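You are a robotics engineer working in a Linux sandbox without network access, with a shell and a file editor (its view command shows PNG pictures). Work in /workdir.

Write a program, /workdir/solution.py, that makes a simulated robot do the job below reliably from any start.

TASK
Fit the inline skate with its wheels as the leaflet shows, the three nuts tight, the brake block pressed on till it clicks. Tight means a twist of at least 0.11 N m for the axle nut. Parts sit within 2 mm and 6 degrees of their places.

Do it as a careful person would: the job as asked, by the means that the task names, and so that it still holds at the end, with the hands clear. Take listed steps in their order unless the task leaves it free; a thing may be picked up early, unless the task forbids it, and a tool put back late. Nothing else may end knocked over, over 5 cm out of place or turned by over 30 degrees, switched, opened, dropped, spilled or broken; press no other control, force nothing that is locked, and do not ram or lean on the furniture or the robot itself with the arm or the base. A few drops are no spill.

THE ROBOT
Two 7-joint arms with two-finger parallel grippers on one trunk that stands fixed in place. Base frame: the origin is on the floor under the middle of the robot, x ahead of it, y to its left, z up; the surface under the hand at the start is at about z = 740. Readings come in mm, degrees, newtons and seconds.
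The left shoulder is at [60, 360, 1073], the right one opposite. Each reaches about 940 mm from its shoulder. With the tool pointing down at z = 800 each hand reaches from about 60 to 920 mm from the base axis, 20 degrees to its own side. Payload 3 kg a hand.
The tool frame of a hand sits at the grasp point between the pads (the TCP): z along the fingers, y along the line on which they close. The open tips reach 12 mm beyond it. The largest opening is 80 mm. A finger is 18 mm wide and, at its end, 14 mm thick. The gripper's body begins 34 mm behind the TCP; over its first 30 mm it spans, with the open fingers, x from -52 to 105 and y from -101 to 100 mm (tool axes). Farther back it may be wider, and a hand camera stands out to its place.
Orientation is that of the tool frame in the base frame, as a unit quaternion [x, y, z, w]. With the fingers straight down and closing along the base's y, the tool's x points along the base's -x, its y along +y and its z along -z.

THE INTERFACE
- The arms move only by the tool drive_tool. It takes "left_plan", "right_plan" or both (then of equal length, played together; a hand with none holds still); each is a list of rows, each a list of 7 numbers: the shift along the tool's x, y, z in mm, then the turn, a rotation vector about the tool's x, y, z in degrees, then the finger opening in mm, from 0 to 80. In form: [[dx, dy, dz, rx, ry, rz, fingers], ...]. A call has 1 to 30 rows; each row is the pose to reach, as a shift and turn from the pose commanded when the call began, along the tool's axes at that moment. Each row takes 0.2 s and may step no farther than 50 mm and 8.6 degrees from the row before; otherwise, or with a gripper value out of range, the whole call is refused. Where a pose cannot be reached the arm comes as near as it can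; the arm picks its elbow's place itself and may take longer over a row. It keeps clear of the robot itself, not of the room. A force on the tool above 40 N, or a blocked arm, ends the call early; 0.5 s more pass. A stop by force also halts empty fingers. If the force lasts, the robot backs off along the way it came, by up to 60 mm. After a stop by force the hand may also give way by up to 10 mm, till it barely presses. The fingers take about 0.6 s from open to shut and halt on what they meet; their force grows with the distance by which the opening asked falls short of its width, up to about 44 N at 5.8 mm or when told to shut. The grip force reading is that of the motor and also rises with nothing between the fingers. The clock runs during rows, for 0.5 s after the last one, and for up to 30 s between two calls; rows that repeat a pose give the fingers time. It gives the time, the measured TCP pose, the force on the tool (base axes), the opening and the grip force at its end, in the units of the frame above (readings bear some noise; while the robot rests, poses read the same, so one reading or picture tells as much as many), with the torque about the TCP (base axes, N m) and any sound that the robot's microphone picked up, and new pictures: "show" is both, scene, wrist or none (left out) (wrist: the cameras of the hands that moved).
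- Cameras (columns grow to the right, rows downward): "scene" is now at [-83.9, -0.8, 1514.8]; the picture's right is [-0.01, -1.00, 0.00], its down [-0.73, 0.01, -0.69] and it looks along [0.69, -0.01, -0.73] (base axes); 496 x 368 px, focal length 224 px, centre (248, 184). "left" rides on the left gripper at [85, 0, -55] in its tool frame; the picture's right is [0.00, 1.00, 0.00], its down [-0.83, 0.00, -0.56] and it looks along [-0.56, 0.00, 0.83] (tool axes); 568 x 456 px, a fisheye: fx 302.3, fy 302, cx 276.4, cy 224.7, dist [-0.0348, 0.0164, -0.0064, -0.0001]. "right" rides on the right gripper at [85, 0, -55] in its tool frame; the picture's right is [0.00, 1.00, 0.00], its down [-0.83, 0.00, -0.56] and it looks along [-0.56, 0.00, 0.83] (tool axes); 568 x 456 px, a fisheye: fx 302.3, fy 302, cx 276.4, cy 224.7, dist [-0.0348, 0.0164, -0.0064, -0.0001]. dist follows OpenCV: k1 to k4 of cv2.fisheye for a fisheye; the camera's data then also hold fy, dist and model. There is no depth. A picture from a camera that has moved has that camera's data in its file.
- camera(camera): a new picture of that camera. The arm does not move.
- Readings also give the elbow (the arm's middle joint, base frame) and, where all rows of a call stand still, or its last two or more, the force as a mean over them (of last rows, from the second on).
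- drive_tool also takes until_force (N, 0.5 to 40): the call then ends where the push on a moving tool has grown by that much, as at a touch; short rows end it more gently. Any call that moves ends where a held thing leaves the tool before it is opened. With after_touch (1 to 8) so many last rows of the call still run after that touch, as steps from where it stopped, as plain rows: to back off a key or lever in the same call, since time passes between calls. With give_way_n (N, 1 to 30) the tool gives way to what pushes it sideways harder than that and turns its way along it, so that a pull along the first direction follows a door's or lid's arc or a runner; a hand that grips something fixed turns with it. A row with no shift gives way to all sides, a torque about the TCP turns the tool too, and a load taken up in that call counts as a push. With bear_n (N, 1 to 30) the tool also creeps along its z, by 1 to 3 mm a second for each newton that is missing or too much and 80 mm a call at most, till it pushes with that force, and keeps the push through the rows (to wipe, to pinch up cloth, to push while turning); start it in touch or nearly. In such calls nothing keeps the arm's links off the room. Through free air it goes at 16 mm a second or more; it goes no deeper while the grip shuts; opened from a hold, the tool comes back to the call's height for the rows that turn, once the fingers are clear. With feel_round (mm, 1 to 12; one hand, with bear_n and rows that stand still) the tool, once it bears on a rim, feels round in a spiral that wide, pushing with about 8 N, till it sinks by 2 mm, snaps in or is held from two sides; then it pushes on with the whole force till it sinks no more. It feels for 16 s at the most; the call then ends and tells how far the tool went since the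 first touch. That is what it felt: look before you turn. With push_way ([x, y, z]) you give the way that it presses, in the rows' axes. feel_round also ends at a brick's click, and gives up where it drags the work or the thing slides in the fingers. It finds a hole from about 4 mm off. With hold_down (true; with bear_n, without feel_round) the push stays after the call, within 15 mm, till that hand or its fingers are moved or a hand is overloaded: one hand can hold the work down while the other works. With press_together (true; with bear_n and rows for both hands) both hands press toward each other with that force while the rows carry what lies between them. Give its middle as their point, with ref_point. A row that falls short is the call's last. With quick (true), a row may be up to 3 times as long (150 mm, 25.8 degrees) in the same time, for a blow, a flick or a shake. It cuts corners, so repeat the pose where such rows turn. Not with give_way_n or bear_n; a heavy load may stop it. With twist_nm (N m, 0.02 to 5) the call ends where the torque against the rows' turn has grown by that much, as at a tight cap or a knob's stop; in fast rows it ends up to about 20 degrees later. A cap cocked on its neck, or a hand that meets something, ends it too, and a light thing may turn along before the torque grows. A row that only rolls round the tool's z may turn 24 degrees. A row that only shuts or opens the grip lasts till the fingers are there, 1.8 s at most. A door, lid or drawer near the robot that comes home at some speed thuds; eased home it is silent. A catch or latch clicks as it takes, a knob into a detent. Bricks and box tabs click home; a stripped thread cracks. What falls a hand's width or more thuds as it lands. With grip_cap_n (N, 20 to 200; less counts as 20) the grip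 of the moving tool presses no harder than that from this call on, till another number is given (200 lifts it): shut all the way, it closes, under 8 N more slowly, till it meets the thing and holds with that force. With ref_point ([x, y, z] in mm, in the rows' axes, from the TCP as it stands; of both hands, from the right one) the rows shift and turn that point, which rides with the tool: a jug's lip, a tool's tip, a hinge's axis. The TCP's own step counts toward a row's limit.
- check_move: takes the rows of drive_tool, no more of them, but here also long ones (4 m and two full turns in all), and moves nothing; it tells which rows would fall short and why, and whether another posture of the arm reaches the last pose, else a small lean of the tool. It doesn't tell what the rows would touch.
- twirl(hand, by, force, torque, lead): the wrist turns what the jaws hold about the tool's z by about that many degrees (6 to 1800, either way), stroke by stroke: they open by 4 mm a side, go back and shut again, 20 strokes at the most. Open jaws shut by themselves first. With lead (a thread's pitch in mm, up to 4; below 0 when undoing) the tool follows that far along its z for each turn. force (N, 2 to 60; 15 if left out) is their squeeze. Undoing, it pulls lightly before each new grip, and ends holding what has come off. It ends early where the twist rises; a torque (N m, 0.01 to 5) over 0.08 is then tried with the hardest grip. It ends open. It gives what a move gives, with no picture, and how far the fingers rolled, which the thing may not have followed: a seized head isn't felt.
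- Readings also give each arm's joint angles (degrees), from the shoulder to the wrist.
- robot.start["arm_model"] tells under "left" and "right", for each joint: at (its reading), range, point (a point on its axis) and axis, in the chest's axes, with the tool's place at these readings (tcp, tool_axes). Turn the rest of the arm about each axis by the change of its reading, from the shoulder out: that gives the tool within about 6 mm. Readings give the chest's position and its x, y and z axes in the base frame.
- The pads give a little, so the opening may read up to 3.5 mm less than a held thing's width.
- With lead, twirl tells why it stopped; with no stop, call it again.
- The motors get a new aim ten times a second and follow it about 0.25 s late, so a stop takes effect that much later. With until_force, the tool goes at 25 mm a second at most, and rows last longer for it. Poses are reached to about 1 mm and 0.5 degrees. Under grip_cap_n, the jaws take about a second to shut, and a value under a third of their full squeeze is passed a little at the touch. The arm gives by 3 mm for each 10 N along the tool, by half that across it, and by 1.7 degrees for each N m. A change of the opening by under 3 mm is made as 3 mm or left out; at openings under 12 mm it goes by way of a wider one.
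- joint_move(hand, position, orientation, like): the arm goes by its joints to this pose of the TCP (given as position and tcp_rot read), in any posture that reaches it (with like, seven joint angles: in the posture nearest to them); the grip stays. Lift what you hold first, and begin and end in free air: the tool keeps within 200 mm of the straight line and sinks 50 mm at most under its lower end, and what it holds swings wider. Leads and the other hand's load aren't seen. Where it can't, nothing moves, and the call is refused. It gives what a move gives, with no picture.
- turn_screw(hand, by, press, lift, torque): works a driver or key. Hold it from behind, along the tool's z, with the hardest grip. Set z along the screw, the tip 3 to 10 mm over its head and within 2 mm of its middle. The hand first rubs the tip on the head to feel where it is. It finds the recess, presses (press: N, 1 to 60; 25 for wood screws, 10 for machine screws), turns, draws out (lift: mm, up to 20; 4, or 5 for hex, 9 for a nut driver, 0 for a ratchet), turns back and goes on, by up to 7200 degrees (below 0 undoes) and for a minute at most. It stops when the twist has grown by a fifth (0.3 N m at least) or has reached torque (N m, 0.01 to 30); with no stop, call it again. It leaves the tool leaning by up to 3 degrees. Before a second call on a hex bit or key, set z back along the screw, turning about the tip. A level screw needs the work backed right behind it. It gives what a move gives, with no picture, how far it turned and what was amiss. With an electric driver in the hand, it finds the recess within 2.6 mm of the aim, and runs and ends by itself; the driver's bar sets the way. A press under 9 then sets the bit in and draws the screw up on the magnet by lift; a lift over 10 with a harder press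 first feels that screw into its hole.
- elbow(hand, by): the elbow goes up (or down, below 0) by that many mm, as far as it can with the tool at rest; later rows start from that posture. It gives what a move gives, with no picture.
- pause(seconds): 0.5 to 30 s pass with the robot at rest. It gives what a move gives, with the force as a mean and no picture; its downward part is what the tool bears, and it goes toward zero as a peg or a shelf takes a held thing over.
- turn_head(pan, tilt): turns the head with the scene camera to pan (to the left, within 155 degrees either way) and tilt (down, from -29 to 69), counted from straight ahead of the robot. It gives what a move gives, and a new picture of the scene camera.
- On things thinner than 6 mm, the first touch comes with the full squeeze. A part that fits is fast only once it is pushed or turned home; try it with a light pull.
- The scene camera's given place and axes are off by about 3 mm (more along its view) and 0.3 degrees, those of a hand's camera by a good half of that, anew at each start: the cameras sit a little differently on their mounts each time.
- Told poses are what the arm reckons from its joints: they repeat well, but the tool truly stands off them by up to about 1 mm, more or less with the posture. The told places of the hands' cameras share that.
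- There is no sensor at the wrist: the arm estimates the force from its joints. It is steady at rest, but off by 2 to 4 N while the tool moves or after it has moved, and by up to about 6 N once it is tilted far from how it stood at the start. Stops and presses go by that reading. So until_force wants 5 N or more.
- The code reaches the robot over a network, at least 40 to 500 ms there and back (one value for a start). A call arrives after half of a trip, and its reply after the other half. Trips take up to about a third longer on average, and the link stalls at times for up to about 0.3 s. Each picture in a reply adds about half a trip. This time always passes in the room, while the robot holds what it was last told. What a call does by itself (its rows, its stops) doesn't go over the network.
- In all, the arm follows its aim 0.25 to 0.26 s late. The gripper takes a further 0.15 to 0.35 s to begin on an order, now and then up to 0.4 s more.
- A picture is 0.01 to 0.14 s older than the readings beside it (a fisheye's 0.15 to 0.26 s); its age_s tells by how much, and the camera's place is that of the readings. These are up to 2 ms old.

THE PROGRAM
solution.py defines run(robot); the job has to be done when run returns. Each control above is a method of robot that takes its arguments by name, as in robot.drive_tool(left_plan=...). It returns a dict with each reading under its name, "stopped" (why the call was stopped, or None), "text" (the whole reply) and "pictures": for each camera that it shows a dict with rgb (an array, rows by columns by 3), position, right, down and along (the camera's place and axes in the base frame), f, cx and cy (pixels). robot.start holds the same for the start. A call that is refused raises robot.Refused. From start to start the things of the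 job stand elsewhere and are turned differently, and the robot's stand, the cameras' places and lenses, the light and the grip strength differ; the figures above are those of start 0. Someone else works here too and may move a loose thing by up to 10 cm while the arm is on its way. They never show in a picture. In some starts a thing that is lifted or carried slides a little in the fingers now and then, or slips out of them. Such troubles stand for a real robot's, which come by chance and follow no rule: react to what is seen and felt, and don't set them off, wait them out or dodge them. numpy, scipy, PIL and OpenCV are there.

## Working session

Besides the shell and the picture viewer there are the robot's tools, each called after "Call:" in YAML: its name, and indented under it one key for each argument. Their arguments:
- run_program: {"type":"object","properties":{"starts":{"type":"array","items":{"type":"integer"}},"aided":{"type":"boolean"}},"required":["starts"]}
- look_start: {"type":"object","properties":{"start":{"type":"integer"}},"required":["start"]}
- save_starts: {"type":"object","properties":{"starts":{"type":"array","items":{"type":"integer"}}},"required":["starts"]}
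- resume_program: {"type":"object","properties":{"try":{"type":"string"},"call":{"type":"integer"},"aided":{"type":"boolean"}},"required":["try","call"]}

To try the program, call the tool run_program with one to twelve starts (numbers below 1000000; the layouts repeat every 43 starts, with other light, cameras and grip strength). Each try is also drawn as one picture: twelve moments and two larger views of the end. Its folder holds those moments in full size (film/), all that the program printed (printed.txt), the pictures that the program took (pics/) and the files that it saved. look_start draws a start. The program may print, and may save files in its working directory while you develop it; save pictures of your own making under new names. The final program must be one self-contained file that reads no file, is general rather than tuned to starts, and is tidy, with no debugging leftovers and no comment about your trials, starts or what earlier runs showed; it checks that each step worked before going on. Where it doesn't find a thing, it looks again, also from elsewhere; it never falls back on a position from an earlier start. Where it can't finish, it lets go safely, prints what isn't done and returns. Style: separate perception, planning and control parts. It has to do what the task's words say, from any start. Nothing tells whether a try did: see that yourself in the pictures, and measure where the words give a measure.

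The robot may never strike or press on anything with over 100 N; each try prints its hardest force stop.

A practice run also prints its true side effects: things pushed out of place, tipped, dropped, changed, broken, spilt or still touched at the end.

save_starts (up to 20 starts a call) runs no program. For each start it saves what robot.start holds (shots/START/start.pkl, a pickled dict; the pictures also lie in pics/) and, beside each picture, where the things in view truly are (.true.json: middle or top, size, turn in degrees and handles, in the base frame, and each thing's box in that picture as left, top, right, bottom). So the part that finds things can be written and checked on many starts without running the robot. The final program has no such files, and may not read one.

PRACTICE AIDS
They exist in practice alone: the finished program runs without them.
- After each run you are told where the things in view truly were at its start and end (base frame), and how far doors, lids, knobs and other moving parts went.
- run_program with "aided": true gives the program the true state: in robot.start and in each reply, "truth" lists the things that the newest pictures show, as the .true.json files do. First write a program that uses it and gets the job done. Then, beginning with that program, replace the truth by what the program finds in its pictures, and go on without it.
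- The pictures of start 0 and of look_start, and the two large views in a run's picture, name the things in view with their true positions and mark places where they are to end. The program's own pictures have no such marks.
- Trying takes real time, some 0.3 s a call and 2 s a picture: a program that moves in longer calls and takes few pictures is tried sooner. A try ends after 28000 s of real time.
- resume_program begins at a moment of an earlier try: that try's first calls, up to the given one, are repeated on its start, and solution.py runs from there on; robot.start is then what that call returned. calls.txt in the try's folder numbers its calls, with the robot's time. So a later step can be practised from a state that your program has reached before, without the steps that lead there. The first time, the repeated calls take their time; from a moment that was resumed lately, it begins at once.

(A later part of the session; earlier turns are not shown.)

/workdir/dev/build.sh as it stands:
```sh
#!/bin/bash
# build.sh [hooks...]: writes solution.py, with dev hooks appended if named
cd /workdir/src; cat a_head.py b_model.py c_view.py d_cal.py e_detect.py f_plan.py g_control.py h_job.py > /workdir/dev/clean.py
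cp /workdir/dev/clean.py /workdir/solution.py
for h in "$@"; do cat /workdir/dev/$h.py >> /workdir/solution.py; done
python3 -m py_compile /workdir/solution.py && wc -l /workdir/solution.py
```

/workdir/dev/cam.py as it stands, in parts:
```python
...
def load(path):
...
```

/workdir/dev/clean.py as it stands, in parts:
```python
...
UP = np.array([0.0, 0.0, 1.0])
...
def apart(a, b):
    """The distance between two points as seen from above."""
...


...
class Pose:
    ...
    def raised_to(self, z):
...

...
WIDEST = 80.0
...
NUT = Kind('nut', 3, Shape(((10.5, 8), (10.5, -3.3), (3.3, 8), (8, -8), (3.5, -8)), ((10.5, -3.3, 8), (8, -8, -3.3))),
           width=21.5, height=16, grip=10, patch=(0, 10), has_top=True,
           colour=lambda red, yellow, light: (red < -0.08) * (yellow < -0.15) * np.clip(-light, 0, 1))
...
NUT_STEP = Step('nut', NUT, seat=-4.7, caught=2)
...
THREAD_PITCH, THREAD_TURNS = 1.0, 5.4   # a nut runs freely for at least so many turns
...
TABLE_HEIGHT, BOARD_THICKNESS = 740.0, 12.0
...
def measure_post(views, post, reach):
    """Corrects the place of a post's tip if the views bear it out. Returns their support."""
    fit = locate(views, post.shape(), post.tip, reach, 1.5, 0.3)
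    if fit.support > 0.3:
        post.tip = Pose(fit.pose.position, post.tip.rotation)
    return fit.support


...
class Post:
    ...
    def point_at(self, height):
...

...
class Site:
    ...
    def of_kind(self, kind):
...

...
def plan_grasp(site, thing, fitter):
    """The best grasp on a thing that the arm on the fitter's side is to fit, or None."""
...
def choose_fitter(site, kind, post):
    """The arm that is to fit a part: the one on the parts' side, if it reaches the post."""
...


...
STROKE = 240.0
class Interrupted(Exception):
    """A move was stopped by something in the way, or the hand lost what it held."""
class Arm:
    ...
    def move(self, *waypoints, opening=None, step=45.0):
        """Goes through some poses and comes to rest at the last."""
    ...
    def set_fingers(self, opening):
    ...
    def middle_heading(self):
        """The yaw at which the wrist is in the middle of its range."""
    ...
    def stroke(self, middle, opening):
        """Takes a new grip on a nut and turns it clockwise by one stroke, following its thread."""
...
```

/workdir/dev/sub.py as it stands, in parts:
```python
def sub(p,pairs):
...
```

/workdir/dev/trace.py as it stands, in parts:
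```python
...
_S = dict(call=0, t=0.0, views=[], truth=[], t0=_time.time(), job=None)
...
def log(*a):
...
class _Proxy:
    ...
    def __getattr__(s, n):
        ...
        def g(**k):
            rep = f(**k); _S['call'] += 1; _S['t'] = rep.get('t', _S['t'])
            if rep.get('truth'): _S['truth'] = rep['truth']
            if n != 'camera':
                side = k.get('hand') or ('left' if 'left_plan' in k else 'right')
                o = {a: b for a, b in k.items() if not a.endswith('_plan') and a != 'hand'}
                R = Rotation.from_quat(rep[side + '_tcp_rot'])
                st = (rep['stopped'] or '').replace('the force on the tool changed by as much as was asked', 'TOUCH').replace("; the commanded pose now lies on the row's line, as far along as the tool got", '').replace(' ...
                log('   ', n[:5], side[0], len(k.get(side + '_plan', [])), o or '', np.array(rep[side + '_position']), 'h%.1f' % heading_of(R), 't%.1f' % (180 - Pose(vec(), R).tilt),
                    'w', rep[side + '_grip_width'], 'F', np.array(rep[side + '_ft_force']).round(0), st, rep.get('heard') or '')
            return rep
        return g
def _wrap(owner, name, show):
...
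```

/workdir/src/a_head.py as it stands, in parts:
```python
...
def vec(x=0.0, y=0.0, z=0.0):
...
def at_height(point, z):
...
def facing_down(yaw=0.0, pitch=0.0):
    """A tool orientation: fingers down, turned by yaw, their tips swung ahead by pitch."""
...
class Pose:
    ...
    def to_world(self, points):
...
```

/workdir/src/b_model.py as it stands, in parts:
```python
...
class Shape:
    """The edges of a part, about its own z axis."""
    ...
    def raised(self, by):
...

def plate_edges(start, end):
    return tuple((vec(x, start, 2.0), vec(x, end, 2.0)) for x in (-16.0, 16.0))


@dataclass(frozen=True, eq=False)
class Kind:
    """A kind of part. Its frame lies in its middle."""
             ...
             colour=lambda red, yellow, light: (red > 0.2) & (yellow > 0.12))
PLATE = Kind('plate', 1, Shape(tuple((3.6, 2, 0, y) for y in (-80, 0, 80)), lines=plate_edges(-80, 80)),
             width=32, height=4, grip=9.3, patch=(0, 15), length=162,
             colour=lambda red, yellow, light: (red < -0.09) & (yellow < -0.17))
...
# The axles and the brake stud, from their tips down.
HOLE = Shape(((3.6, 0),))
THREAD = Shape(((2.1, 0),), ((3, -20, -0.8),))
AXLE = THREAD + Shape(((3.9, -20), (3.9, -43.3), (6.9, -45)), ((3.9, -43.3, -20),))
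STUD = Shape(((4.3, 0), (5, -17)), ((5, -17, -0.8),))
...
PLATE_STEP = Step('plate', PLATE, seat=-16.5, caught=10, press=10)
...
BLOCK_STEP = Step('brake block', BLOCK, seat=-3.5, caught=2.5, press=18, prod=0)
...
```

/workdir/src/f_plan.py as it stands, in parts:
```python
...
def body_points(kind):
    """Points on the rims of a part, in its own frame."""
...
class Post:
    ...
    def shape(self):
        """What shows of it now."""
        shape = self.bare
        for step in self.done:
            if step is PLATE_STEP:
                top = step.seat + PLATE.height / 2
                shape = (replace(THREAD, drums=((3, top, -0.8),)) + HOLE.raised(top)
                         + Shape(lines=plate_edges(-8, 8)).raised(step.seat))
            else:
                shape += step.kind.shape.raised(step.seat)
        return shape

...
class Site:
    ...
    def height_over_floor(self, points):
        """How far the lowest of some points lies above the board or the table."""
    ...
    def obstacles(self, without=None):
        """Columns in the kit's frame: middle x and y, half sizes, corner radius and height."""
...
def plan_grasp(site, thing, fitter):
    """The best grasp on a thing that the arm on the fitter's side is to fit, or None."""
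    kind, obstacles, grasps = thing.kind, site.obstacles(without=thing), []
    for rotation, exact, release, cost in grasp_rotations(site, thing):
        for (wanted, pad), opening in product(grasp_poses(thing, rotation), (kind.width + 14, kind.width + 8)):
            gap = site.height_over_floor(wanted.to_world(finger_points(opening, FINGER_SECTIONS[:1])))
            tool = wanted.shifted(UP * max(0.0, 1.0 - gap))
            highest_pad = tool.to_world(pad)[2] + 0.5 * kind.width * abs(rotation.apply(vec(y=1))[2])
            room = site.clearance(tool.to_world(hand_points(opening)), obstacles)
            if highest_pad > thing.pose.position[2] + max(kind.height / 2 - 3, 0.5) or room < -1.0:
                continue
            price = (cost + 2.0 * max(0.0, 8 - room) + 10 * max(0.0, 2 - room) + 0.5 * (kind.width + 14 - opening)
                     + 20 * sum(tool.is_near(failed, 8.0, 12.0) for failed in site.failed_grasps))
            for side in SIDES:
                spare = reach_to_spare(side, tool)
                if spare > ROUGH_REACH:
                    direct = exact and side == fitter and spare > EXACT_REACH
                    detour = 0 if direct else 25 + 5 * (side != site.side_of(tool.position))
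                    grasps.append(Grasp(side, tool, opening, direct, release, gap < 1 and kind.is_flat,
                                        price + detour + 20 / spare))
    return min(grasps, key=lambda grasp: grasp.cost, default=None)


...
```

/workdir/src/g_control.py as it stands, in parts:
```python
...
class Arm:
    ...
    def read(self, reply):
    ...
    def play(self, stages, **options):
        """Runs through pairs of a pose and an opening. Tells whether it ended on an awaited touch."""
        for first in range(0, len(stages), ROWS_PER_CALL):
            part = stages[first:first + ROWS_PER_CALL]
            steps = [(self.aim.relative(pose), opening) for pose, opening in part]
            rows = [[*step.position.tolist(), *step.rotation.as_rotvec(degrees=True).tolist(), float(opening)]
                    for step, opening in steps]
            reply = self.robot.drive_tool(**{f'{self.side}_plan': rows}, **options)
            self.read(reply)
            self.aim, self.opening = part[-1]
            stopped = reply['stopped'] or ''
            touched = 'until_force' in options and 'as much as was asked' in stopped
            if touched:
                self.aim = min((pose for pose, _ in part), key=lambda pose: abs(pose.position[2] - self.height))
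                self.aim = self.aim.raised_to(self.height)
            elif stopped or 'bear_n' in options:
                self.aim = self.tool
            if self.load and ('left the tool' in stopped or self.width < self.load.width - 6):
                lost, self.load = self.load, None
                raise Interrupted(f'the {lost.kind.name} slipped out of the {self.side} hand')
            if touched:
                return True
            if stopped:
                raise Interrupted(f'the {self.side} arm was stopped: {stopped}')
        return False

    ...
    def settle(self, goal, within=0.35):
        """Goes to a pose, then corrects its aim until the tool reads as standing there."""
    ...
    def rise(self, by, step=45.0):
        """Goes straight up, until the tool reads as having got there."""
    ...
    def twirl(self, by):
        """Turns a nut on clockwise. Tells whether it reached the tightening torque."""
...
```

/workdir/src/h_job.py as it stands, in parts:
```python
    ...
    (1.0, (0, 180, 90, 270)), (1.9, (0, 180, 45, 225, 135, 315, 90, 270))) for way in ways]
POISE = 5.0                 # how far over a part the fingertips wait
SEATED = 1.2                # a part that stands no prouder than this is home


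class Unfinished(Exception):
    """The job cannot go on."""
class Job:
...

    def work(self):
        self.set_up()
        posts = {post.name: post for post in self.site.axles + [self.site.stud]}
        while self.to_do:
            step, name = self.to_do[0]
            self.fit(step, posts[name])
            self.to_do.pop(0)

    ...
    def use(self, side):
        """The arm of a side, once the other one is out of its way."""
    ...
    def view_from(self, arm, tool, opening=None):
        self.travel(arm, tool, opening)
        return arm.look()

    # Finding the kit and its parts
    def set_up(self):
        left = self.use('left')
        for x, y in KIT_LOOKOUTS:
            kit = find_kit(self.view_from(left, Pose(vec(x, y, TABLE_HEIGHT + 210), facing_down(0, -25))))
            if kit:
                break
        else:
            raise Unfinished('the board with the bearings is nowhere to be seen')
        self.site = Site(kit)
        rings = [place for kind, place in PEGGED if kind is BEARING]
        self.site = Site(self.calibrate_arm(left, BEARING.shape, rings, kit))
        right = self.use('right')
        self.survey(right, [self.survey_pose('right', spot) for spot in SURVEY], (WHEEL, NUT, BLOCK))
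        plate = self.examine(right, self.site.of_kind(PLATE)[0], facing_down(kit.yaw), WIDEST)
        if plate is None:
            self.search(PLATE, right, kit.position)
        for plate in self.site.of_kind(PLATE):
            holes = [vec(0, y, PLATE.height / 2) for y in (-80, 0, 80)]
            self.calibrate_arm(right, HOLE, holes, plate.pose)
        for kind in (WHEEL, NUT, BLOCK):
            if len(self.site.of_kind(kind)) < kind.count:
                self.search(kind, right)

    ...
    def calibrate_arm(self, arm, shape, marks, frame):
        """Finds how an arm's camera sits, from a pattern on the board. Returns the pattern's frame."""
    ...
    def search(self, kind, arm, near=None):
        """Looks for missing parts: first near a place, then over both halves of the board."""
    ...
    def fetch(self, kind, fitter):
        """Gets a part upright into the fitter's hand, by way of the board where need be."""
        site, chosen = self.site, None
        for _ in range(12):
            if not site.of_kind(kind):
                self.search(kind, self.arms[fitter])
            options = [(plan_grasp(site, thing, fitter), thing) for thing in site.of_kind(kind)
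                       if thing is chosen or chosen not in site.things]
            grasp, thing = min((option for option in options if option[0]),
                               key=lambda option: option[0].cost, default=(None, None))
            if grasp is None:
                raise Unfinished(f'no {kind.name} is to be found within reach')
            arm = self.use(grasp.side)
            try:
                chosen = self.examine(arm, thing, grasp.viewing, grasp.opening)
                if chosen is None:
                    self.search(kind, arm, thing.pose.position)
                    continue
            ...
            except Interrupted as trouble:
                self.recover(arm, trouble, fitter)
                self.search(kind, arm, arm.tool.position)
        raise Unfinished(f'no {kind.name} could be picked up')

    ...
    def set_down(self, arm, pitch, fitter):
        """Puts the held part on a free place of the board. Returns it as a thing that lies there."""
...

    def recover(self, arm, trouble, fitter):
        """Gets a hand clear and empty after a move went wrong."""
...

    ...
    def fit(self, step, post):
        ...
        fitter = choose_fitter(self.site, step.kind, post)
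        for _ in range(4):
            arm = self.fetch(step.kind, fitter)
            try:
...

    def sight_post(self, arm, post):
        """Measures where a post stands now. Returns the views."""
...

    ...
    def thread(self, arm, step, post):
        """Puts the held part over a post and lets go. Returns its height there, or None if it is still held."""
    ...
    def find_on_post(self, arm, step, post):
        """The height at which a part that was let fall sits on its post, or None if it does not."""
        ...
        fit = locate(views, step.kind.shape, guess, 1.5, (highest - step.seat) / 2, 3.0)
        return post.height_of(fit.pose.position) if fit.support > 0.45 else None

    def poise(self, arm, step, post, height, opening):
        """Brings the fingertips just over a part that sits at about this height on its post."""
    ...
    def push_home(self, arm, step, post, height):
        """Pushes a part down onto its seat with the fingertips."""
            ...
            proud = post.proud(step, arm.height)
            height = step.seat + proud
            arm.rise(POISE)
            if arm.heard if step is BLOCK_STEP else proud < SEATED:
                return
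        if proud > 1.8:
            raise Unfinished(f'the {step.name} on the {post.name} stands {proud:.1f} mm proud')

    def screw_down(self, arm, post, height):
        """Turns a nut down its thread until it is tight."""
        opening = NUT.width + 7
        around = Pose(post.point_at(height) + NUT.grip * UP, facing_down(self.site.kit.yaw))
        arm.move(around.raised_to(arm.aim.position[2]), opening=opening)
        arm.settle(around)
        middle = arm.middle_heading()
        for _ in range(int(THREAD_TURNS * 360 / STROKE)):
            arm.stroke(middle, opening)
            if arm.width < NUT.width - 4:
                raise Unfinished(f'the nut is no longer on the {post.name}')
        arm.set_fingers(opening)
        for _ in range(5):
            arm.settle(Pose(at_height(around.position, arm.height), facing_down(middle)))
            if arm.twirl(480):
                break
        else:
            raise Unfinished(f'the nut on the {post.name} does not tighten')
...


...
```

```bash
cd /workdir; cat > /tmp/e1.py <<'E'
exec(open('dev/sub.py').read())
sub('src/b_model.py',[
("HOLE = Shape(((3.6, 0),))\nTHREAD = Shape(((2.1, 0),), ((3, -20, -0.8),))\nAXLE = THREAD + Shape(((3.9, -20), (3.9, -43.3), (6.9, -45)), ((3.9, -43.3, -20),))",
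 "AXLE = Shape(((2.1, 0), (3.9, -20), (3.9, -43.3), (6.9, -45)), ((3, -20, -0.8), (3.9, -43.3, -20)))\nAXLE_OVER_PLATE = Shape(((2.3, 0), (3, -1.3)), ((3, -14.5, -1.3),))"),
("def plate_edges(start, end):\n    return tuple((vec(x, start, 2.0), vec(x, end, 2.0)) for x in (-16.0, 16.0))\n\n\n",""),
("PLATE = Kind('plate', 1, Shape(tuple((3.6, 2, 0, y) for y in (-80, 0, 80)), lines=plate_edges(-80, 80)),",
 "HOLE_RADIUS, HOLES = 3.4, [vec(0, y, 2) for y in (-80, 0, 80)]\nPLATE = Kind('plate', 1, Shape(tuple((HOLE_RADIUS, z, x, y) for x, y, z in HOLES),\n                               lines=tuple((vec(x, -80, 2), vec(x, 80, 2)) for x in (-16, 16))),"),
])
sub('src/d_cal.py',[("fit.support > 0.45","fit.support > 0.3")])
sub('src/f_plan.py',[
(("            if step is PLATE_STEP:\n                top","        return shape"),
 "            shape = AXLE_OVER_PLATE if step is PLATE_STEP else shape + step.kind.shape.raised(step.seat)\n"),
("    kind, obstacles, grasps = thing.kind, site.obstacles(without=thing), []\n",
 "    kind, obstacles, grasps = thing.kind, site.obstacles(without=thing), []\n    floor = min(0.0, site.height_over_floor(thing.pose.to_world(body_points(kind))))\n"),
("FINGER_SECTIONS[:1])))\n","FINGER_SECTIONS[:1]))) - floor\n"),
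])
sub('src/g_control.py',[
("            touched = 'until_force' in options and 'as much as was asked' in stopped\n",
 "            touched = 'until_force' in options and 'the force on the tool' in stopped\n"),
("""            if touched:
                self.aim = min(""","""            if touched and 'passed its limit' not in stopped:
                self.aim = min("""),
])
sub('src/h_job.py',[
("SEATED = 1.2                # a part that stands no prouder than this is home\n",
 "SEATED, JAMMED = 1.2, 3.0   # how proud a part may feel if it is home, and if pushing moves it no more\n"),
("            holes = [vec(0, y, PLATE.height / 2) for y in (-80, 0, 80)]\n            self.calibrate_arm(right, HOLE, holes, plate.pose)\n",
 "            self.calibrate_arm(right, Shape(((HOLE_RADIUS, 0),)), HOLES, plate.pose)\n"),
("""            height = step.seat + proud
            arm.rise(POISE)
            if arm.heard if step is BLOCK_STEP else proud < SEATED:
                return
        if proud > 1.8:
""","""            sank, height = height - step.seat - proud, step.seat + proud
            arm.rise(POISE)
            if arm.heard if step is BLOCK_STEP else proud < (JAMMED if attempt and sank < 0.4 else SEATED):
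                return
        if proud > JAMMED:
"""),
("        for _ in range(4):\n            self.poise(","        for attempt in range(4):\n            self.poise("),
("""        for _ in range(5):
            arm.settle(Pose(at_height(around.position, arm.height), facing_down(middle)))
            if arm.twirl(480):
                break
""","""        tight = False
        for _ in range(8):
            arm.settle(Pose(at_height(around.position, arm.height), facing_down(middle)))
            was_tight, tight = tight, arm.twirl(120 if tight else 480)
            if tight and was_tight:
                break
"""),
("        if proud > 1.8:\n            raise Unfinished(f'the nut on","        if proud > JAMMED:\n            raise Unfinished(f'the nut on"),
])
E
cat dev/sub.py; python3 /tmp/e1.py; grep -n "HOLE\|THREAD\b" src/*.py dev/trace.py | cut -c1-140; grep -rh "passed its limit" runs/*/printed.txt | cut -c1-700 | sort -u | awk 'length>200' | head -3
```

```text
def sub(p,pairs):
    p='/workdir/'+p; s=open(p).read()
    for a,b in pairs:
        if isinstance(a,tuple): a=s[s.index(a[0]):s.index(a[1],s.index(a[0]))] if a[1] else s[s.index(a[0]):]
        assert s.count(a)==1,(p,a[:60],s.count(a))
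        s=s.replace(a,b)
    open(p,'w').write(s)
src/b_model.py:82:HOLE_RADIUS, HOLES = 3.4, [vec(0, y, 2) for y in (-80, 0, 80)]
src/b_model.py:83:PLATE = Kind('plate', 1, Shape(tuple((HOLE_RADIUS, z, x, y) for x, y, z in HOLES),
src/h_job.py:102:            self.calibrate_arm(right, Shape(((HOLE_RADIUS, 0),)), HOLES, plate.pose)
pregrip 397.5 [495.3  10.2 775.3] [-2.41 -2.29 89.33] F [-1.5 -0.1 -0.3] T [ 0.   -0.04 -0.25] 45.9 0.0 stopped in row 3 (right hand): the force on the tool passed its limit at 65 N (the readings are from after the stop); the commanded pose is now the measured one
wheel0 136 grip ([-6.0, 21.0, -23.0], 0) w27.5 STOP stopped in row 1 (right hand): the force on the tool passed its limit  | up ([0.0, 17.0, -110.0], 0) w0.0 | over ([42.0, -80.0, -110.0], 0) w0.0 | wait ([42.0, -80.0, -109.0], 0) w0.0 | back ([0.0, 19.0, -43.0], 0) w0.0
```

```bash
cd /workdir; cat > /tmp/e2.py <<'E'
exec(open('dev/sub.py').read())
sub('src/h_job.py',[
("""    def work(self):
        self.set_up()
""","""    def work(self):
        try:
            self.set_up()
        except (Interrupted, Unfinished) as trouble:
            self.recover(trouble)
            self.set_up()
"""),
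("""                self.recover(arm, trouble, fitter)
                self.search(kind, arm, arm.tool.position)
""","""                self.recover(trouble, fitter)
                self.search(kind, arm, arm.tool.position)
"""),
(("    def recover(self, arm, trouble, fitter):","    def sight_post("),'''    def recover(self, trouble, fitter=None):
        """Gets the hands clear and empty after something went wrong."""
        print(f'Trying again, as {trouble}')
        for arm in self.arms.values():
            if arm.height < SAFE_HEIGHT:
                if arm.load is None and arm.opening < arm.width - 2:
                    arm.set_fingers(min(arm.width + 8, WIDEST))
                arm.rise(SAFE_HEIGHT - arm.height)
            if arm.load:
                self.set_down(arm, 0.0, fitter)

    # Fitting parts

    def fit(self, step, post):
        """Does one step of the leaflet on one post, and checks it."""
        fitter = choose_fitter(self.site, step.kind, post)
        arm, height = self.arms[fitter], None
        for _ in range(6):
            try:
                if height is None:
                    self.fetch(step.kind, fitter)
                    height = self.thread(arm, step, post)
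                if height is None:
                    self.set_down(arm, 0.0, fitter)
                    continue
                if step is NUT_STEP:
                    self.screw_down(arm, post, height)
                elif step.prod is not None or height - step.seat > SEATED:
                    self.push_home(arm, step, post, height)
                break
            except Interrupted as trouble:
                let_go_at = None if arm.load else arm.tool.position
                self.recover(trouble, fitter)
                height = None if let_go_at is None else self.find_on_post(self.use(fitter), step, post)
                if height is None:
                    self.search(step.kind, arm, let_go_at)
        else:
            raise Unfinished(f'the {step.name} does not go onto the {post.name}')
        self.to_fit[step.kind] -= 1
        for each in self.site.axles if step is PLATE_STEP else [post]:
            each.done.append(step)

'''),
("                        return arm\n","                        return\n"),
("""        around = Pose(post.point_at(height) + NUT.grip * UP, facing_down(self.site.kit.yaw))
        arm.move(around.raised_to(arm.aim.position[2]), opening=opening)
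        arm.settle(around)
        middle = arm.middle_heading()
        for _ in range(int(THREAD_TURNS * 360 / STROKE)):
            arm.stroke(middle, opening)
            if arm.width < NUT.width - 4:
                raise Unfinished(f'the nut is no longer on the {post.name}')
""","""        around = Pose(post.point_at(height) + NUT.grip * UP, facing_down(self.site.kit.yaw))
        arm.move(around.raised_to(arm.aim.position[2]), opening=opening)
        arm.settle(around)
        middle = arm.middle_heading()
        free_turns = min((height - NUT_STEP.seat - 0.5) / THREAD_PITCH, THREAD_TURNS)
        for _ in range(int(free_turns * 360 / STROKE)):
            arm.stroke(middle, opening)
            if arm.width < NUT.width - 4:
                raise Interrupted(f'the nut is no longer on the {post.name}')
"""),
("POISE = 5.0 ","SAFE_HEIGHT = TABLE_HEIGHT + 125\nPOISE = 5.0 "),
("""            options = [(plan_grasp(site, thing, fitter), thing) for thing in site.of_kind(kind)
                       if thing is chosen or chosen not in site.things]
            grasp, thing = min((option for option in options if option[0]),
                               key=lambda option: option[0].cost, default=(None, None))
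""","""            options = [(plan_grasp(site, thing, fitter), thing) for thing in site.of_kind(kind)]
            grasp, thing = min((option for option in options if option[0]),
                               key=lambda option: (option[1] is not chosen, option[0].cost), default=(None, None))
"""),
])
sub('dev/trace.py',[
("            return rep\n        return g","""            if n == 'twirl':
                if s._r.start.get('truth'):
                    tr = s._r.camera(camera=k['hand']).get('truth') or []; _S['call'] += 1
                else: tr = []
                p = np.array(rep[k['hand'] + '_position'])
                log('  rolled', rep.get('fingers rolled'), rep.get('strokes'), [(t['centre'], t.get('turn')) for t in tr if 'nut' in t['name'] and 'centre' in t and apart(t['centre'], p) < 10], rep.get('heard') or '')
            return rep
        return g"""),
])
E
python3 /tmp/e2.py; dev/build.sh trace; python3 -m pyflakes dev/clean.py 2>/dev/null; python3 - <<'E'
import json,glob
f=sorted(glob.glob('/workdir/shots/0/pics/*.true.json')+glob.glob('/workdir/shots/0/*.true.json'))[0]
t=json.load(open(f)); print(str(t)[:600])
E
```

```text
1650 /workdir/solution.py
{'time_s': 0.0, 'things': [{'name': 'wheel bearing', 'centre': [495.0, 225.0, 763.0], 'size': [22.0, 21.0, 7.0], 'yaw': -90.0, 'tilt': 0, 'foot_top_z': [760.0, 767.0], 'box': [240, 107, 256, 123]}, {'name': 'wheel bearing', 'centre': [555.0, 225.0, 763.0], 'size': [22.0, 21.0, 7.0], 'yaw': -90.0, 'tilt': 0, 'foot_top_z': [760.0, 767.0], 'box': [242, 146, 258, 161]}, {'name': 'bearing spacer', 'centre': [615.0, 225.0, 765.0], 'size': [13.0, 13.0, 10.0], 'yaw': -90.0, 'tilt': 0, 'foot_top_z': [760.0, 770.0], 'box': [247, 185, 255, 195]}, {'name': 'skate wheel', 'centre': [726.0, -209.0, 764.0], 
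```

```bash
cd /workdir; cat > /tmp/e3.py <<'E'
exec(open('dev/sub.py').read())
sub('dev/trace.py',[("t.get('turn')","t.get('yaw')"),
("_S['call'] += 1\n                else","_S['call'] += 1\n                    _S['views'].append((_S['call'],) + _S['views'][-1][1:])\n                else")])
E
python3 /tmp/e3.py; dev/build.sh trace
```

```text
1651 /workdir/solution.py
```

Call:
run_program:
  starts: [86,88,89,90,93,96,101,91,94,100]
  aided: true

```text
start 86: the program ran to its end; ended at 1378 s after 614 calls; force stops 0; side effects: none; picture: runs/025_start86/film.png
truly, at the start (base frame, mm): wheel bearing middle [495.0, 225.0, 763.0], turned -90.0 degrees; wheel bearing middle [555.0, 225.0, 763.0], turned -90.0 degrees; bearing spacer middle [615.0, 225.0, 765.0], turned -90.0 degrees; skate wheel middle [726.0, -209.0, 764.0], turned 179.0 degrees; axle washer middle [675.0, 225.0, 765.0], turned -90.0 degrees; wheel bearing middle [495.0, 290.0, 763.0], turned -90.0 degrees; wheel bearing middle [555.0, 290.0, 763.0], turned -90.0 degrees; bearing spacer middle [615.0, 290.0, 765.0], turned -90.0 degrees; skate wheel middle [725.0, -290.0, 764.0], turned -90.0 degrees; axle washer middle [675.0, 290.0, 765.0], turned -90.0 degrees; wheel bearing middle [495.0, 355.0, 763.0], turned -90.0 degrees; wheel bearing middle [555.0, 355.0, 763.0], turned -90.0 degrees; bearing spacer middle [615.0, 355.0, 765.0], turned -90.0 degrees; skate wheel middle [610.0, -358.0, 764.0], turned -125.0 degrees; axle washer middle [675.0, 355.0, 765.0], turned -90.0 degrees; frame plate middle [495.0, 10.0, 764.0], turned -90.0 degrees
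truly, at the end (base frame, mm): skate wheel middle [597.0, 79.0, 802.0], turned -167.0 degrees; axle washer middle [597.0, 79.0, 819.0], turned -45.0 degrees; skate wheel middle [596.0, -81.0, 802.0], turned -45.0 degrees; axle washer middle [596.0, -1.0, 819.0], turned -91.0 degrees; skate wheel middle [596.0, -1.0, 802.0], turned -127.0 degrees; axle washer middle [596.0, -81.0, 819.0], turned -69.0 degrees; frame plate middle [597.0, -2.0, 816.0], turned -90.0 degrees; axle nut middle [597.0, -1.0, 829.0], turned -98.0 degrees; axle nut middle [623.0, -287.0, 760.0], turned 18.0 degrees; axle nut middle [596.0, -81.0, 829.0], turned 66.0 degrees; brake block middle [706.0, -425.0, 764.0], turned -40.0 degrees; blue football shirt middle [816.0, 550.0, 782.0], its own corners (two of the hem, then the upper outer ends) [[752.0, 557.0, 746.0], [831.0, 574.0, 745.0], [844.0, 476.0, 770.0], [761.0, 601.0, 745.0]], the middle of its top edge [909.0, 490.0, 746.0], 15% lying open
Stopped, as the nut on the toe axle does not tighten.
Not done: nut on the toe axle, nut on the heel axle, brake block on the brake stud.
calls 614 robot time 1377.5 real min 82.4

start 88: the program ran to its end; ended at 779 s after 432 calls; force stops 0; side effects: none; picture: runs/025_start88/film.png
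truly, at the start (base frame, mm): wheel bearing middle [545.0, 75.0, 763.0], turned -90.0 degrees; wheel bearing middle [605.0, 75.0, 763.0], turned -90.0 degrees; bearing spacer middle [665.0, 75.0, 765.0], turned -90.0 degrees; skate wheel middle [687.0, -328.0, 764.0], turned 50.0 degrees; axle washer middle [725.0, 75.0, 765.0], turned -90.0 degrees; wheel bearing middle [545.0, 140.0, 763.0], turned -90.0 degrees; wheel bearing middle [605.0, 140.0, 763.0], turned -90.0 degrees; bearing spacer middle [665.0, 140.0, 765.0], turned -90.0 degrees; skate wheel middle [728.0, -432.0, 764.0], turned 12.0 degrees; axle washer middle [725.0, 140.0, 765.0], turned -90.0 degrees; wheel bearing middle [545.0, 205.0, 763.0], turned -90.0 degrees; wheel bearing middle [605.0, 205.0, 763.0], turned -90.0 degrees; bearing spacer middle [665.0, 205.0, 765.0], turned -90.0 degrees; skate wheel middle [787.0, -537.0, 764.0], turned -28.0 degrees; axle washer middle [725.0, 205.0, 765.0], turned -90.0 degrees; frame plate middle [545.0, -140.0, 764.0], turned -90.0 degrees
truly, at the end (base frame, mm): skate wheel middle [646.0, -70.0, 802.0], turned -40.0 degrees; axle washer middle [725.0, 75.0, 765.0], turned -90.0 degrees; skate wheel middle [647.0, -150.0, 802.0], turned 11.0 degrees; axle washer middle [759.0, 90.0, 753.0], turned -90.0 degrees; skate wheel middle [646.0, -230.0, 802.0], turned -28.0 degrees; axle washer middle [725.0, 205.0, 765.0], turned -90.0 degrees; frame plate middle [646.0, -150.0, 817.0], turned -90.0 degrees; axle nut middle [812.0, -317.0, 760.0], turned -171.0 degrees; axle nut middle [548.0, -392.0, 760.0], turned 47.0 degrees; axle nut middle [612.0, -382.0, 760.0], turned 134.0 degrees; brake block middle [615.0, -498.0, 764.0], turned 76.0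 degrees
Stopped, as the middle axle is not to be seen.
Not done: washer on the middle axle, washer on the toe axle, washer on the heel axle, nut on the middle axle, nut on the toe axle, nut on the heel axle, brake b
calls 432 robot time 779.2 real min 29.4

start 89: the program ran to its end; ended at 1348 s after 695 calls; force stops 0; side effects: none; picture: runs/025_start89/film.png
truly, at the start (base frame, mm): wheel bearing middle [595.0, 175.0, 763.0], turned -90.0 degrees; wheel bearing middle [655.0, 175.0, 763.0], turned -90.0 degrees; bearing spacer middle [715.0, 175.0, 765.0], turned -90.0 degrees; skate wheel middle [700.0, -247.0, 764.0], turned 16.0 degrees; axle washer middle [775.0, 175.0, 765.0], turned -90.0 degrees; wheel bearing middle [595.0, 240.0, 763.0], turned -90.0 degrees; wheel bearing middle [655.0, 240.0, 763.0], turned -90.0 degrees; bearing spacer middle [715.0, 240.0, 765.0], turned -90.0 degrees; skate wheel middle [792.0, -422.0, 764.0], turned -117.0 degrees; axle washer middle [775.0, 240.0, 765.0], turned -90.0 degrees; wheel bearing middle [595.0, 305.0, 763.0], turned -90.0 degrees; wheel bearing middle [655.0, 305.0, 763.0], turned -90.0 degrees; bearing spacer middle [715.0, 305.0, 765.0], turned -90.0 degrees; skate wheel middle [681.0, -393.0, 764.0], turned -3.0 degrees; axle washer middle [775.0, 305.0, 765.0], turned -90.0 degrees; frame plate middle [595.0, -40.0, 764.0], turned -90.0 degrees
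truly, at the end (base frame, mm): skate wheel middle [697.0, 30.0, 802.0], turned -30.0 degrees; axle washer middle [697.0, 30.0, 819.0], turned -134.0 degrees; skate wheel middle [696.0, -130.0, 802.0], turned -118.0 degrees; axle washer middle [696.0, -50.0, 820.0], turned -97.0 degrees; skate wheel middle [697.0, -50.0, 802.0], turned -3.0 degrees; axle washer middle [696.0, -130.0, 820.0], turned -119.0 degrees; frame plate middle [696.0, -50.0, 817.0], turned -91.0 degrees; axle nut middle [697.0, -50.0, 829.0], turned 67.0 degrees; axle nut middle [715.0, -328.0, 760.0], turned 135.0 degrees; axle nut middle [827.0, -343.0, 760.0], turned -111.0 degrees; brake block middle [668.0, -474.0, 764.0], turned -72.0 degrees
Trying again, as the washer slipped out of the left hand
Stopped, as the nut on the middle axle does not tighten.
Not done: nut on the middle axle, nut on the toe axle, nut on the heel axle, brake block on the brake stud.
calls 695 robot time 1347.8 real min 64.1

start 90: the program ran to its end; ended at 1499 s after 806 calls; force stops 0; side effects: none; picture: runs/025_start90/film.png
truly, at the start (base frame, mm): wheel bearing middle [495.0, 175.0, 763.0], turned -90.0 degrees; wheel bearing middle [555.0, 175.0, 763.0], turned -90.0 degrees; bearing spacer middle [615.0, 175.0, 765.0], turned -90.0 degrees; skate wheel middle [441.0, -298.0, 760.0], turned -16.0 degrees; axle washer middle [675.0, 175.0, 765.0], turned -90.0 degrees; wheel bearing middle [495.0, 240.0, 763.0], turned -90.0 degrees; wheel bearing middle [555.0, 240.0, 763.0], turned -90.0 degrees; bearing spacer middle [615.0, 240.0, 765.0], turned -90.0 degrees; skate wheel middle [750.0, -275.0, 764.0], turned 36.0 degrees; axle washer middle [675.0, 240.0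, 765.0], turned -90.0 degrees; wheel bearing middle [495.0, 305.0, 763.0], turned -90.0 degrees; wheel bearing middle [555.0, 305.0, 763.0], turned -90.0 degrees; bearing spacer middle [615.0, 305.0, 765.0], turned -90.0 degrees; skate wheel middle [717.0, -393.0, 764.0], turned 65.0 degrees; axle washer middle [675.0, 305.0, 765.0], turned -90.0 degrees; frame plate middle [495.0, -40.0, 764.0], turned -90.0 degrees
truly, at the end (base frame, mm): skate wheel middle [597.0, 30.0, 802.0], turned -13.0 degrees; axle washer middle [596.0, -130.0, 819.0], turned -45.0 degrees; skate wheel middle [595.0, -130.0, 802.0], turned 35.0 degrees; axle washer middle [597.0, -50.0, 819.0], turned -89.0 degrees; skate wheel middle [597.0, -51.0, 802.0], turned 65.0 degrees; axle washer middle [597.0, 29.0, 820.0], turned -159.0 degrees; frame plate middle [597.0, -51.0, 816.0], turned -91.0 degrees; axle nut middle [597.0, -50.0, 829.0], turned -105.0 degrees; axle nut middle [578.0, -322.0, 760.0], turned 136.0 degrees; axle nut middle [580.0, -436.0, 760.0], turned 122.0 degrees; brake block middle [588.0, -375.0, 764.0], turned -112.0 degrees; blue football shirt middle [816.0, 500.0, 782.0], its own corners (two of the hem, then the upper outer ends) [[752.0, 507.0, 746.0], [831.0, 524.0, 745.0], [844.0, 426.0, 770.0], [761.0, 551.0, 745.0]], the middle of its top edge [909.0, 440.0, 746.0], 15% lying open
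Trying again, as the bearing slipped out of the left hand
Trying again, as the bearing slipped out of the left hand
Trying again, as the washer slipped out of the left hand
Stopped, as the nut on the middle axle does not tighten.
Not done: nut on the middle axle, nut on the toe axle, nut on the heel axle, brake block on the brake stud.
calls 806 robot time 1499.4 real min 79.0

start 93: the program ran to its end; ended at 1061 s after 601 calls; force stops 0; side effects: none; picture: runs/025_start93/film.png
truly, at the start (base frame, mm): wheel bearing middle [645.0, 175.0, 763.0], turned -90.0 degrees; wheel bearing middle [705.0, 175.0, 763.0], turned -90.0 degrees; bearing spacer middle [765.0, 175.0, 765.0], turned -90.0 degrees; skate wheel middle [771.0, -254.0, 764.0], turned 29.0 degrees; axle washer middle [825.0, 175.0, 765.0], turned -90.0 degrees; wheel bearing middle [645.0, 240.0, 763.0], turned -90.0 degrees; wheel bearing middle [705.0, 240.0, 763.0], turned -90.0 degrees; bearing spacer middle [765.0, 240.0, 765.0], turned -90.0 degrees; skate wheel middle [818.0, -345.0, 764.0], turned -85.0 degrees; axle washer middle [825.0, 240.0, 765.0], turned -90.0 degrees; wheel bearing middle [645.0, 305.0, 763.0], turned -90.0 degrees; wheel bearing middle [705.0, 305.0, 763.0], turned -90.0 degrees; bearing spacer middle [765.0, 305.0, 765.0], turned -90.0 degrees; skate wheel middle [805.0, -435.0, 764.0], turned -90.0 degrees; axle washer middle [825.0, 305.0, 765.0], turned -90.0 degrees; frame plate middle [645.0, -40.0, 764.0], turned -90.0 degrees
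truly, at the end (base frame, mm): skate wheel middle [746.0, 30.0, 802.0], turned -15.0 degrees; axle washer middle [825.0, 175.0, 765.0], turned -90.0 degrees; skate wheel middle [747.0, -130.0, 802.0], turned -86.0 degrees; axle washer middle [747.0, -50.0, 820.0], turned -88.0 degrees; skate wheel middle [747.0, -50.0, 802.0], turned -121.0 degrees; axle washer middle [747.0, -130.0, 820.0], turned -110.0 degrees; frame plate middle [746.0, -50.0, 817.0], turned -90.0 degrees; axle nut middle [925.0, -238.0, 760.0], turned 143.0 degrees; axle nut middle [745.0, -386.0, 760.0], turned 103.0 degrees; axle nut middle [899.0, -428.0, 760.0], turned -140.0 degrees; brake block middle [666.0, -287.0, 764.0], turned 70.0 degrees
Stopped, as row 1 steps farther than a row can; nothing moved.
Not done: washer on the heel axle, nut on the middle axle, nut on the toe axle, nut on the heel axle, brake block on the brake stud.
calls 600 robot time 1060.5 real min 38.4

start 96: the program ran to its end; ended at 1488 s after 682 calls; force stops 0; side effects: none; picture: runs/025_start96/film.png
truly, at the start (base frame, mm): wheel bearing middle [595.0, 125.0, 763.0], turned -90.0 degrees; wheel bearing middle [655.0, 125.0, 763.0], turned -90.0 degrees; bearing spacer middle [715.0, 125.0, 765.0], turned -90.0 degrees; skate wheel middle [874.0, -294.0, 764.0], turned 25.0 degrees; axle washer middle [775.0, 125.0, 765.0], turned -90.0 degrees; wheel bearing middle [595.0, 190.0, 763.0], turned -90.0 degrees; wheel bearing middle [655.0, 190.0, 763.0], turned -90.0 degrees; bearing spacer middle [715.0, 190.0, 765.0], turned -90.0 degrees; skate wheel middle [843.0, -424.0, 764.0], turned -140.0 degrees; axle washer middle [775.0, 190.0, 765.0], turned -90.0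 degrees; wheel bearing middle [595.0, 255.0, 763.0], turned -90.0 degrees; wheel bearing middle [655.0, 255.0, 763.0], turned -90.0 degrees; bearing spacer middle [715.0, 255.0, 765.0], turned -90.0 degrees; skate wheel middle [690.0, -436.0, 764.0], turned -82.0 degrees; axle washer middle [775.0, 255.0, 765.0], turned -90.0 degrees; frame plate middle [595.0, -90.0, 764.0], turned -90.0 degrees
truly, at the end (base frame, mm): skate wheel middle [696.0, -20.0, 802.0], turned -5.0 degrees; axle washer middle [697.0, -20.0, 819.0], turned -135.0 degrees; skate wheel middle [696.0, -180.0, 802.0], turned -140.0 degrees; axle washer middle [696.0, -100.0, 819.0], turned -67.0 degrees; skate wheel middle [697.0, -101.0, 802.0], turned -79.0 degrees; axle washer middle [696.0, -181.0, 820.0], turned -66.0 degrees; frame plate middle [697.0, -100.0, 816.0], turned -90.0 degrees; axle nut middle [697.0, -100.0, 829.0], turned -169.0 degrees; axle nut middle [846.0, -517.0, 760.0], turned -105.0 degrees; axle nut middle [607.0, -499.0, 760.0], turned 179.0 degrees; brake block middle [678.0, -349.0, 764.0], turned 68.0 degrees
Trying again, as the spacer slipped out of the right hand
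Trying again, as the wheel slipped out of the right hand
Stopped, as the nut on the middle axle does not tighten.
Not done: nut on the middle axle, nut on the toe axle, nut on the heel axle, brake block on the brake stud.
calls 682 robot time 1488.1 real min 72.4

start 101: the program ran to its end; ended at 1340 s after 648 calls; force stops 1, the hardest at 40 N; side effects: none; picture: runs/025_start101/film.png
truly, at the start (base frame, mm): wheel bearing middle [545.0, 175.0, 763.0], turned -90.0 degrees; wheel bearing middle [605.0, 175.0, 763.0], turned -90.0 degrees; bearing spacer middle [665.0, 175.0, 765.0], turned -90.0 degrees; skate wheel middle [804.0, -215.0, 764.0], turned 179.0 degrees; axle washer middle [725.0, 175.0, 765.0], turned -90.0 degrees; wheel bearing middle [545.0, 240.0, 763.0], turned -90.0 degrees; wheel bearing middle [605.0, 240.0, 763.0], turned -90.0 degrees; bearing spacer middle [665.0, 240.0, 765.0], turned -90.0 degrees; skate wheel middle [618.0, -285.0, 764.0], turned 10.0 degrees; axle washer middle [725.0, 240.0, 765.0], turned -90.0 degrees; wheel bearing middle [545.0, 305.0, 763.0], turned -90.0 degrees; wheel bearing middle [605.0, 305.0, 763.0], turned -90.0 degrees; bearing spacer middle [665.0, 305.0, 765.0], turned -90.0 degrees; skate wheel middle [535.0, -457.0, 764.0], turned -155.0 degrees; axle washer middle [725.0, 305.0, 765.0], turned -90.0 degrees; frame plate middle [545.0, -40.0, 764.0], turned -90.0 degrees
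truly, at the end (base frame, mm): skate wheel middle [647.0, 30.0, 802.0], turned 179.0 degrees; axle washer middle [647.0, 30.0, 819.0], turned -45.0 degrees; skate wheel middle [646.0, -130.0, 802.0], turned 9.0 degrees; axle washer middle [647.0, -50.0, 819.0], turned -90.0 degrees; skate wheel middle [647.0, -50.0, 802.0], turned -154.0 degrees; axle washer middle [646.0, -130.0, 819.0], turned -71.0 degrees; frame plate middle [647.0, -51.0, 816.0], turned -90.0 degrees; axle nut middle [876.0, -309.0, 748.0], turned -130.0 degrees; axle nut middle [647.0, -50.0, 829.0], turned -126.0 degrees; axle nut middle [646.0, -130.0, 829.0], turned 101.0 degrees; brake block middle [773.0, -320.0, 764.0], turned 164.0 degrees
Stopped, as the nut on the toe axle does not tighten.
Not done: nut on the toe axle, nut on the heel axle, brake block on the brake stud.
calls 648 robot time 1340.2 real min 75.0

start 91: the program ran to its end; ended at 1667 s after 745 calls; force stops 0; side effects: none; picture: runs/025_start91/film.png
truly, at the start (base frame, mm): wheel bearing middle [595.0, 225.0, 763.0], turned -90.0 degrees; wheel bearing middle [655.0, 225.0, 763.0], turned -90.0 degrees; bearing spacer middle [715.0, 225.0, 765.0], turned -90.0 degrees; skate wheel middle [556.0, -231.0, 764.0], turned 90.0 degrees; axle washer middle [775.0, 225.0, 765.0], turned -90.0 degrees; wheel bearing middle [595.0, 290.0, 763.0], turned -90.0 degrees; wheel bearing middle [655.0, 290.0, 763.0], turned -90.0 degrees; bearing spacer middle [715.0, 290.0, 765.0], turned -90.0 degrees; skate wheel middle [802.0, -300.0, 764.0], turned -112.0 degrees; axle washer middle [775.0, 290.0, 765.0], turned -90.0 degrees; wheel bearing middle [595.0, 355.0, 763.0], turned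 -90.0 degrees; wheel bearing middle [655.0, 355.0, 763.0], turned -90.0 degrees; bearing spacer middle [715.0, 355.0, 765.0], turned -90.0 degrees; skate wheel middle [704.0, -394.0, 764.0], turned -175.0 degrees; axle washer middle [775.0, 355.0, 765.0], turned -90.0 degrees; frame plate middle [595.0, 10.0, 764.0], turned -90.0 degrees
truly, at the end (base frame, mm): skate wheel middle [697.0, -3.0, 802.0], turned 86.0 degrees; axle washer middle [697.0, 77.0, 819.0], turned -45.0 degrees; skate wheel middle [697.0, 77.0, 802.0], turned -113.0 degrees; axle washer middle [697.0, -3.0, 819.0], turned -95.0 degrees; skate wheel middle [696.0, -83.0, 802.0], turned -174.0 degrees; frame plate middle [697.0, -3.0, 816.0], turned -90.0 degrees; axle nut middle [697.0, 78.0, 829.0], turned 95.0 degrees; axle nut middle [696.0, -82.0, 829.0], turned -54.0 degrees; axle nut middle [697.0, -2.0, 829.0], turned 45.0 degrees; brake block middle [692.0, 136.0, 803.0], turned 166.0 degrees
The skate is fitted.
calls 745 robot time 1667.3 real min 93.9

start 94: the program ran to its end; ended at 1571 s after 700 calls; force stops 0; side effects: none; picture: runs/025_start94/film.png
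truly, at the start (base frame, mm): wheel bearing middle [495.0, 125.0, 763.0], turned -90.0 degrees; wheel bearing middle [555.0, 125.0, 763.0], turned -90.0 degrees; bearing spacer middle [615.0, 125.0, 765.0], turned -90.0 degrees; skate wheel middle [775.0, -303.0, 764.0], turned -20.0 degrees; axle washer middle [675.0, 125.0, 765.0], turned -90.0 degrees; wheel bearing middle [495.0, 190.0, 763.0], turned -90.0 degrees; wheel bearing middle [555.0, 190.0, 763.0], turned -90.0 degrees; bearing spacer middle [615.0, 190.0, 765.0], turned -90.0 degrees; skate wheel middle [682.0, -370.0, 764.0], turned 16.0 degrees; axle washer middle [675.0, 190.0, 765.0], turned -90.0 degrees; wheel bearing middle [495.0, 255.0, 763.0], turned -90.0 degrees; wheel bearing middle [555.0, 255.0, 763.0], turned -90.0 degrees; bearing spacer middle [615.0, 255.0, 765.0], turned -90.0 degrees; skate wheel middle [526.0, -487.0, 764.0], turned 68.0 degrees; axle washer middle [675.0, 255.0, 765.0], turned -90.0 degrees; frame plate middle [495.0, -90.0, 764.0], turned -90.0 degrees
truly, at the end (base frame, mm): skate wheel middle [597.0, -181.0, 802.0], turned -20.0 degrees; axle washer middle [597.0, -21.0, 820.0], turned -46.0 degrees; skate wheel middle [597.0, -101.0, 802.0], turned 16.0 degrees; axle washer middle [597.0, -101.0, 820.0], turned -93.0 degrees; skate wheel middle [596.0, -22.0, 802.0], turned 81.0 degrees; axle washer middle [596.0, -180.0, 819.0], turned -62.0 degrees; frame plate middle [597.0, -102.0, 817.0], turned -90.0 degrees; axle nut middle [597.0, -21.0, 829.0], turned 98.0 degrees; axle nut middle [596.0, -101.0, 829.0], turned -36.0 degrees; axle nut middle [596.0, -181.0, 829.0], turned 81.0 degrees; brake block middle [592.0, 37.0, 803.0], turned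 -67.0 degrees; blue football shirt middle [816.0, 450.0, 782.0], its own corners (two of the hem, then the upper outer ends) [[752.0, 458.0, 746.0], [831.0, 475.0, 745.0], [844.0, 377.0, 770.0], [761.0, 501.0, 745.0]], the middle of its top edge [908.0, 390.0, 746.0], 15% lying open
The skate is fitted.
calls 700 robot time 1570.6 real min 85.1

start 100: the program ran to its end; ended at 589 s after 331 calls; force stops 0; side effects: none; picture: runs/025_start100/film.png
truly, at the start (base frame, mm): wheel bearing middle [495.0, 75.0, 763.0], turned -90.0 degrees; wheel bearing middle [555.0, 75.0, 763.0], turned -90.0 degrees; bearing spacer middle [615.0, 75.0, 765.0], turned -90.0 degrees; skate wheel middle [465.0, -502.0, 764.0], turned -11.0 degrees; axle washer middle [675.0, 75.0, 765.0], turned -90.0 degrees; wheel bearing middle [495.0, 140.0, 763.0], turned -90.0 degrees; wheel bearing middle [555.0, 140.0, 763.0], turned -90.0 degrees; bearing spacer middle [615.0, 140.0, 765.0], turned -90.0 degrees; skate wheel middle [698.0, -448.0, 764.0], turned -34.0 degrees; axle washer middle [675.0, 140.0, 765.0], turned -90.0 degrees; wheel bearing middle [495.0, 205.0, 763.0], turned -90.0 degrees; wheel bearing middle [555.0, 205.0, 763.0], turned -90.0 degrees; bearing spacer middle [615.0, 205.0, 765.0], turned -90.0 degrees; skate wheel middle [634.0, -569.0, 764.0], turned -164.0 degrees; axle washer middle [675.0, 205.0, 765.0], turned -90.0 degrees; frame plate middle [495.0, -140.0, 764.0], turned -90.0 degrees
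truly, at the end (base frame, mm): wheel bearing middle [555.0, 75.0, 763.0], turned -90.0 degrees; bearing spacer middle [596.0, -70.0, 803.0], turned -115.0 degrees; skate wheel middle [596.0, -150.0, 802.0], turned -11.0 degrees; axle washer middle [675.0, 75.0, 765.0], turned -90.0 degrees; wheel bearing middle [555.0, 140.0, 763.0], turned -90.0 degrees; bearing spacer middle [596.0, -230.0, 803.0], turned -90.0 degrees; skate wheel middle [596.0, -70.0, 802.0], turned -34.0 degrees; axle washer middle [675.0, 140.0, 765.0], turned -90.0 degrees; wheel bearing middle [510.0, 11.0, 755.0], turned -90.0 degrees; bearing spacer middle [596.0, -150.0, 803.0], turned -57.0 degrees; skate wheel middle [596.0, -230.0, 802.0], turned -164.0 degrees; axle washer middle [675.0, 205.0, 765.0], turned -90.0 degrees; frame plate middle [495.0, -140.0, 764.0], turned -90.0 degrees; axle nut middle [640.0, -315.0, 760.0], turned 56.0 degrees; axle nut middle [569.0, -561.0, 760.0], turned -161.0 degrees; axle nut middle [622.0, -475.0, 760.0], turned 55.0 degrees
Trying again, as the spacer slipped out of the left hand
Stopped, as row 1 steps farther than a row can; nothing moved.
Not done: upper bearing on the middle axle, upper bearing on the toe axle, upper bearing on the heel axle, plate on the middle axle, washer on the middle axle, 
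calls 330 robot time 589.3 real min 21.2
```

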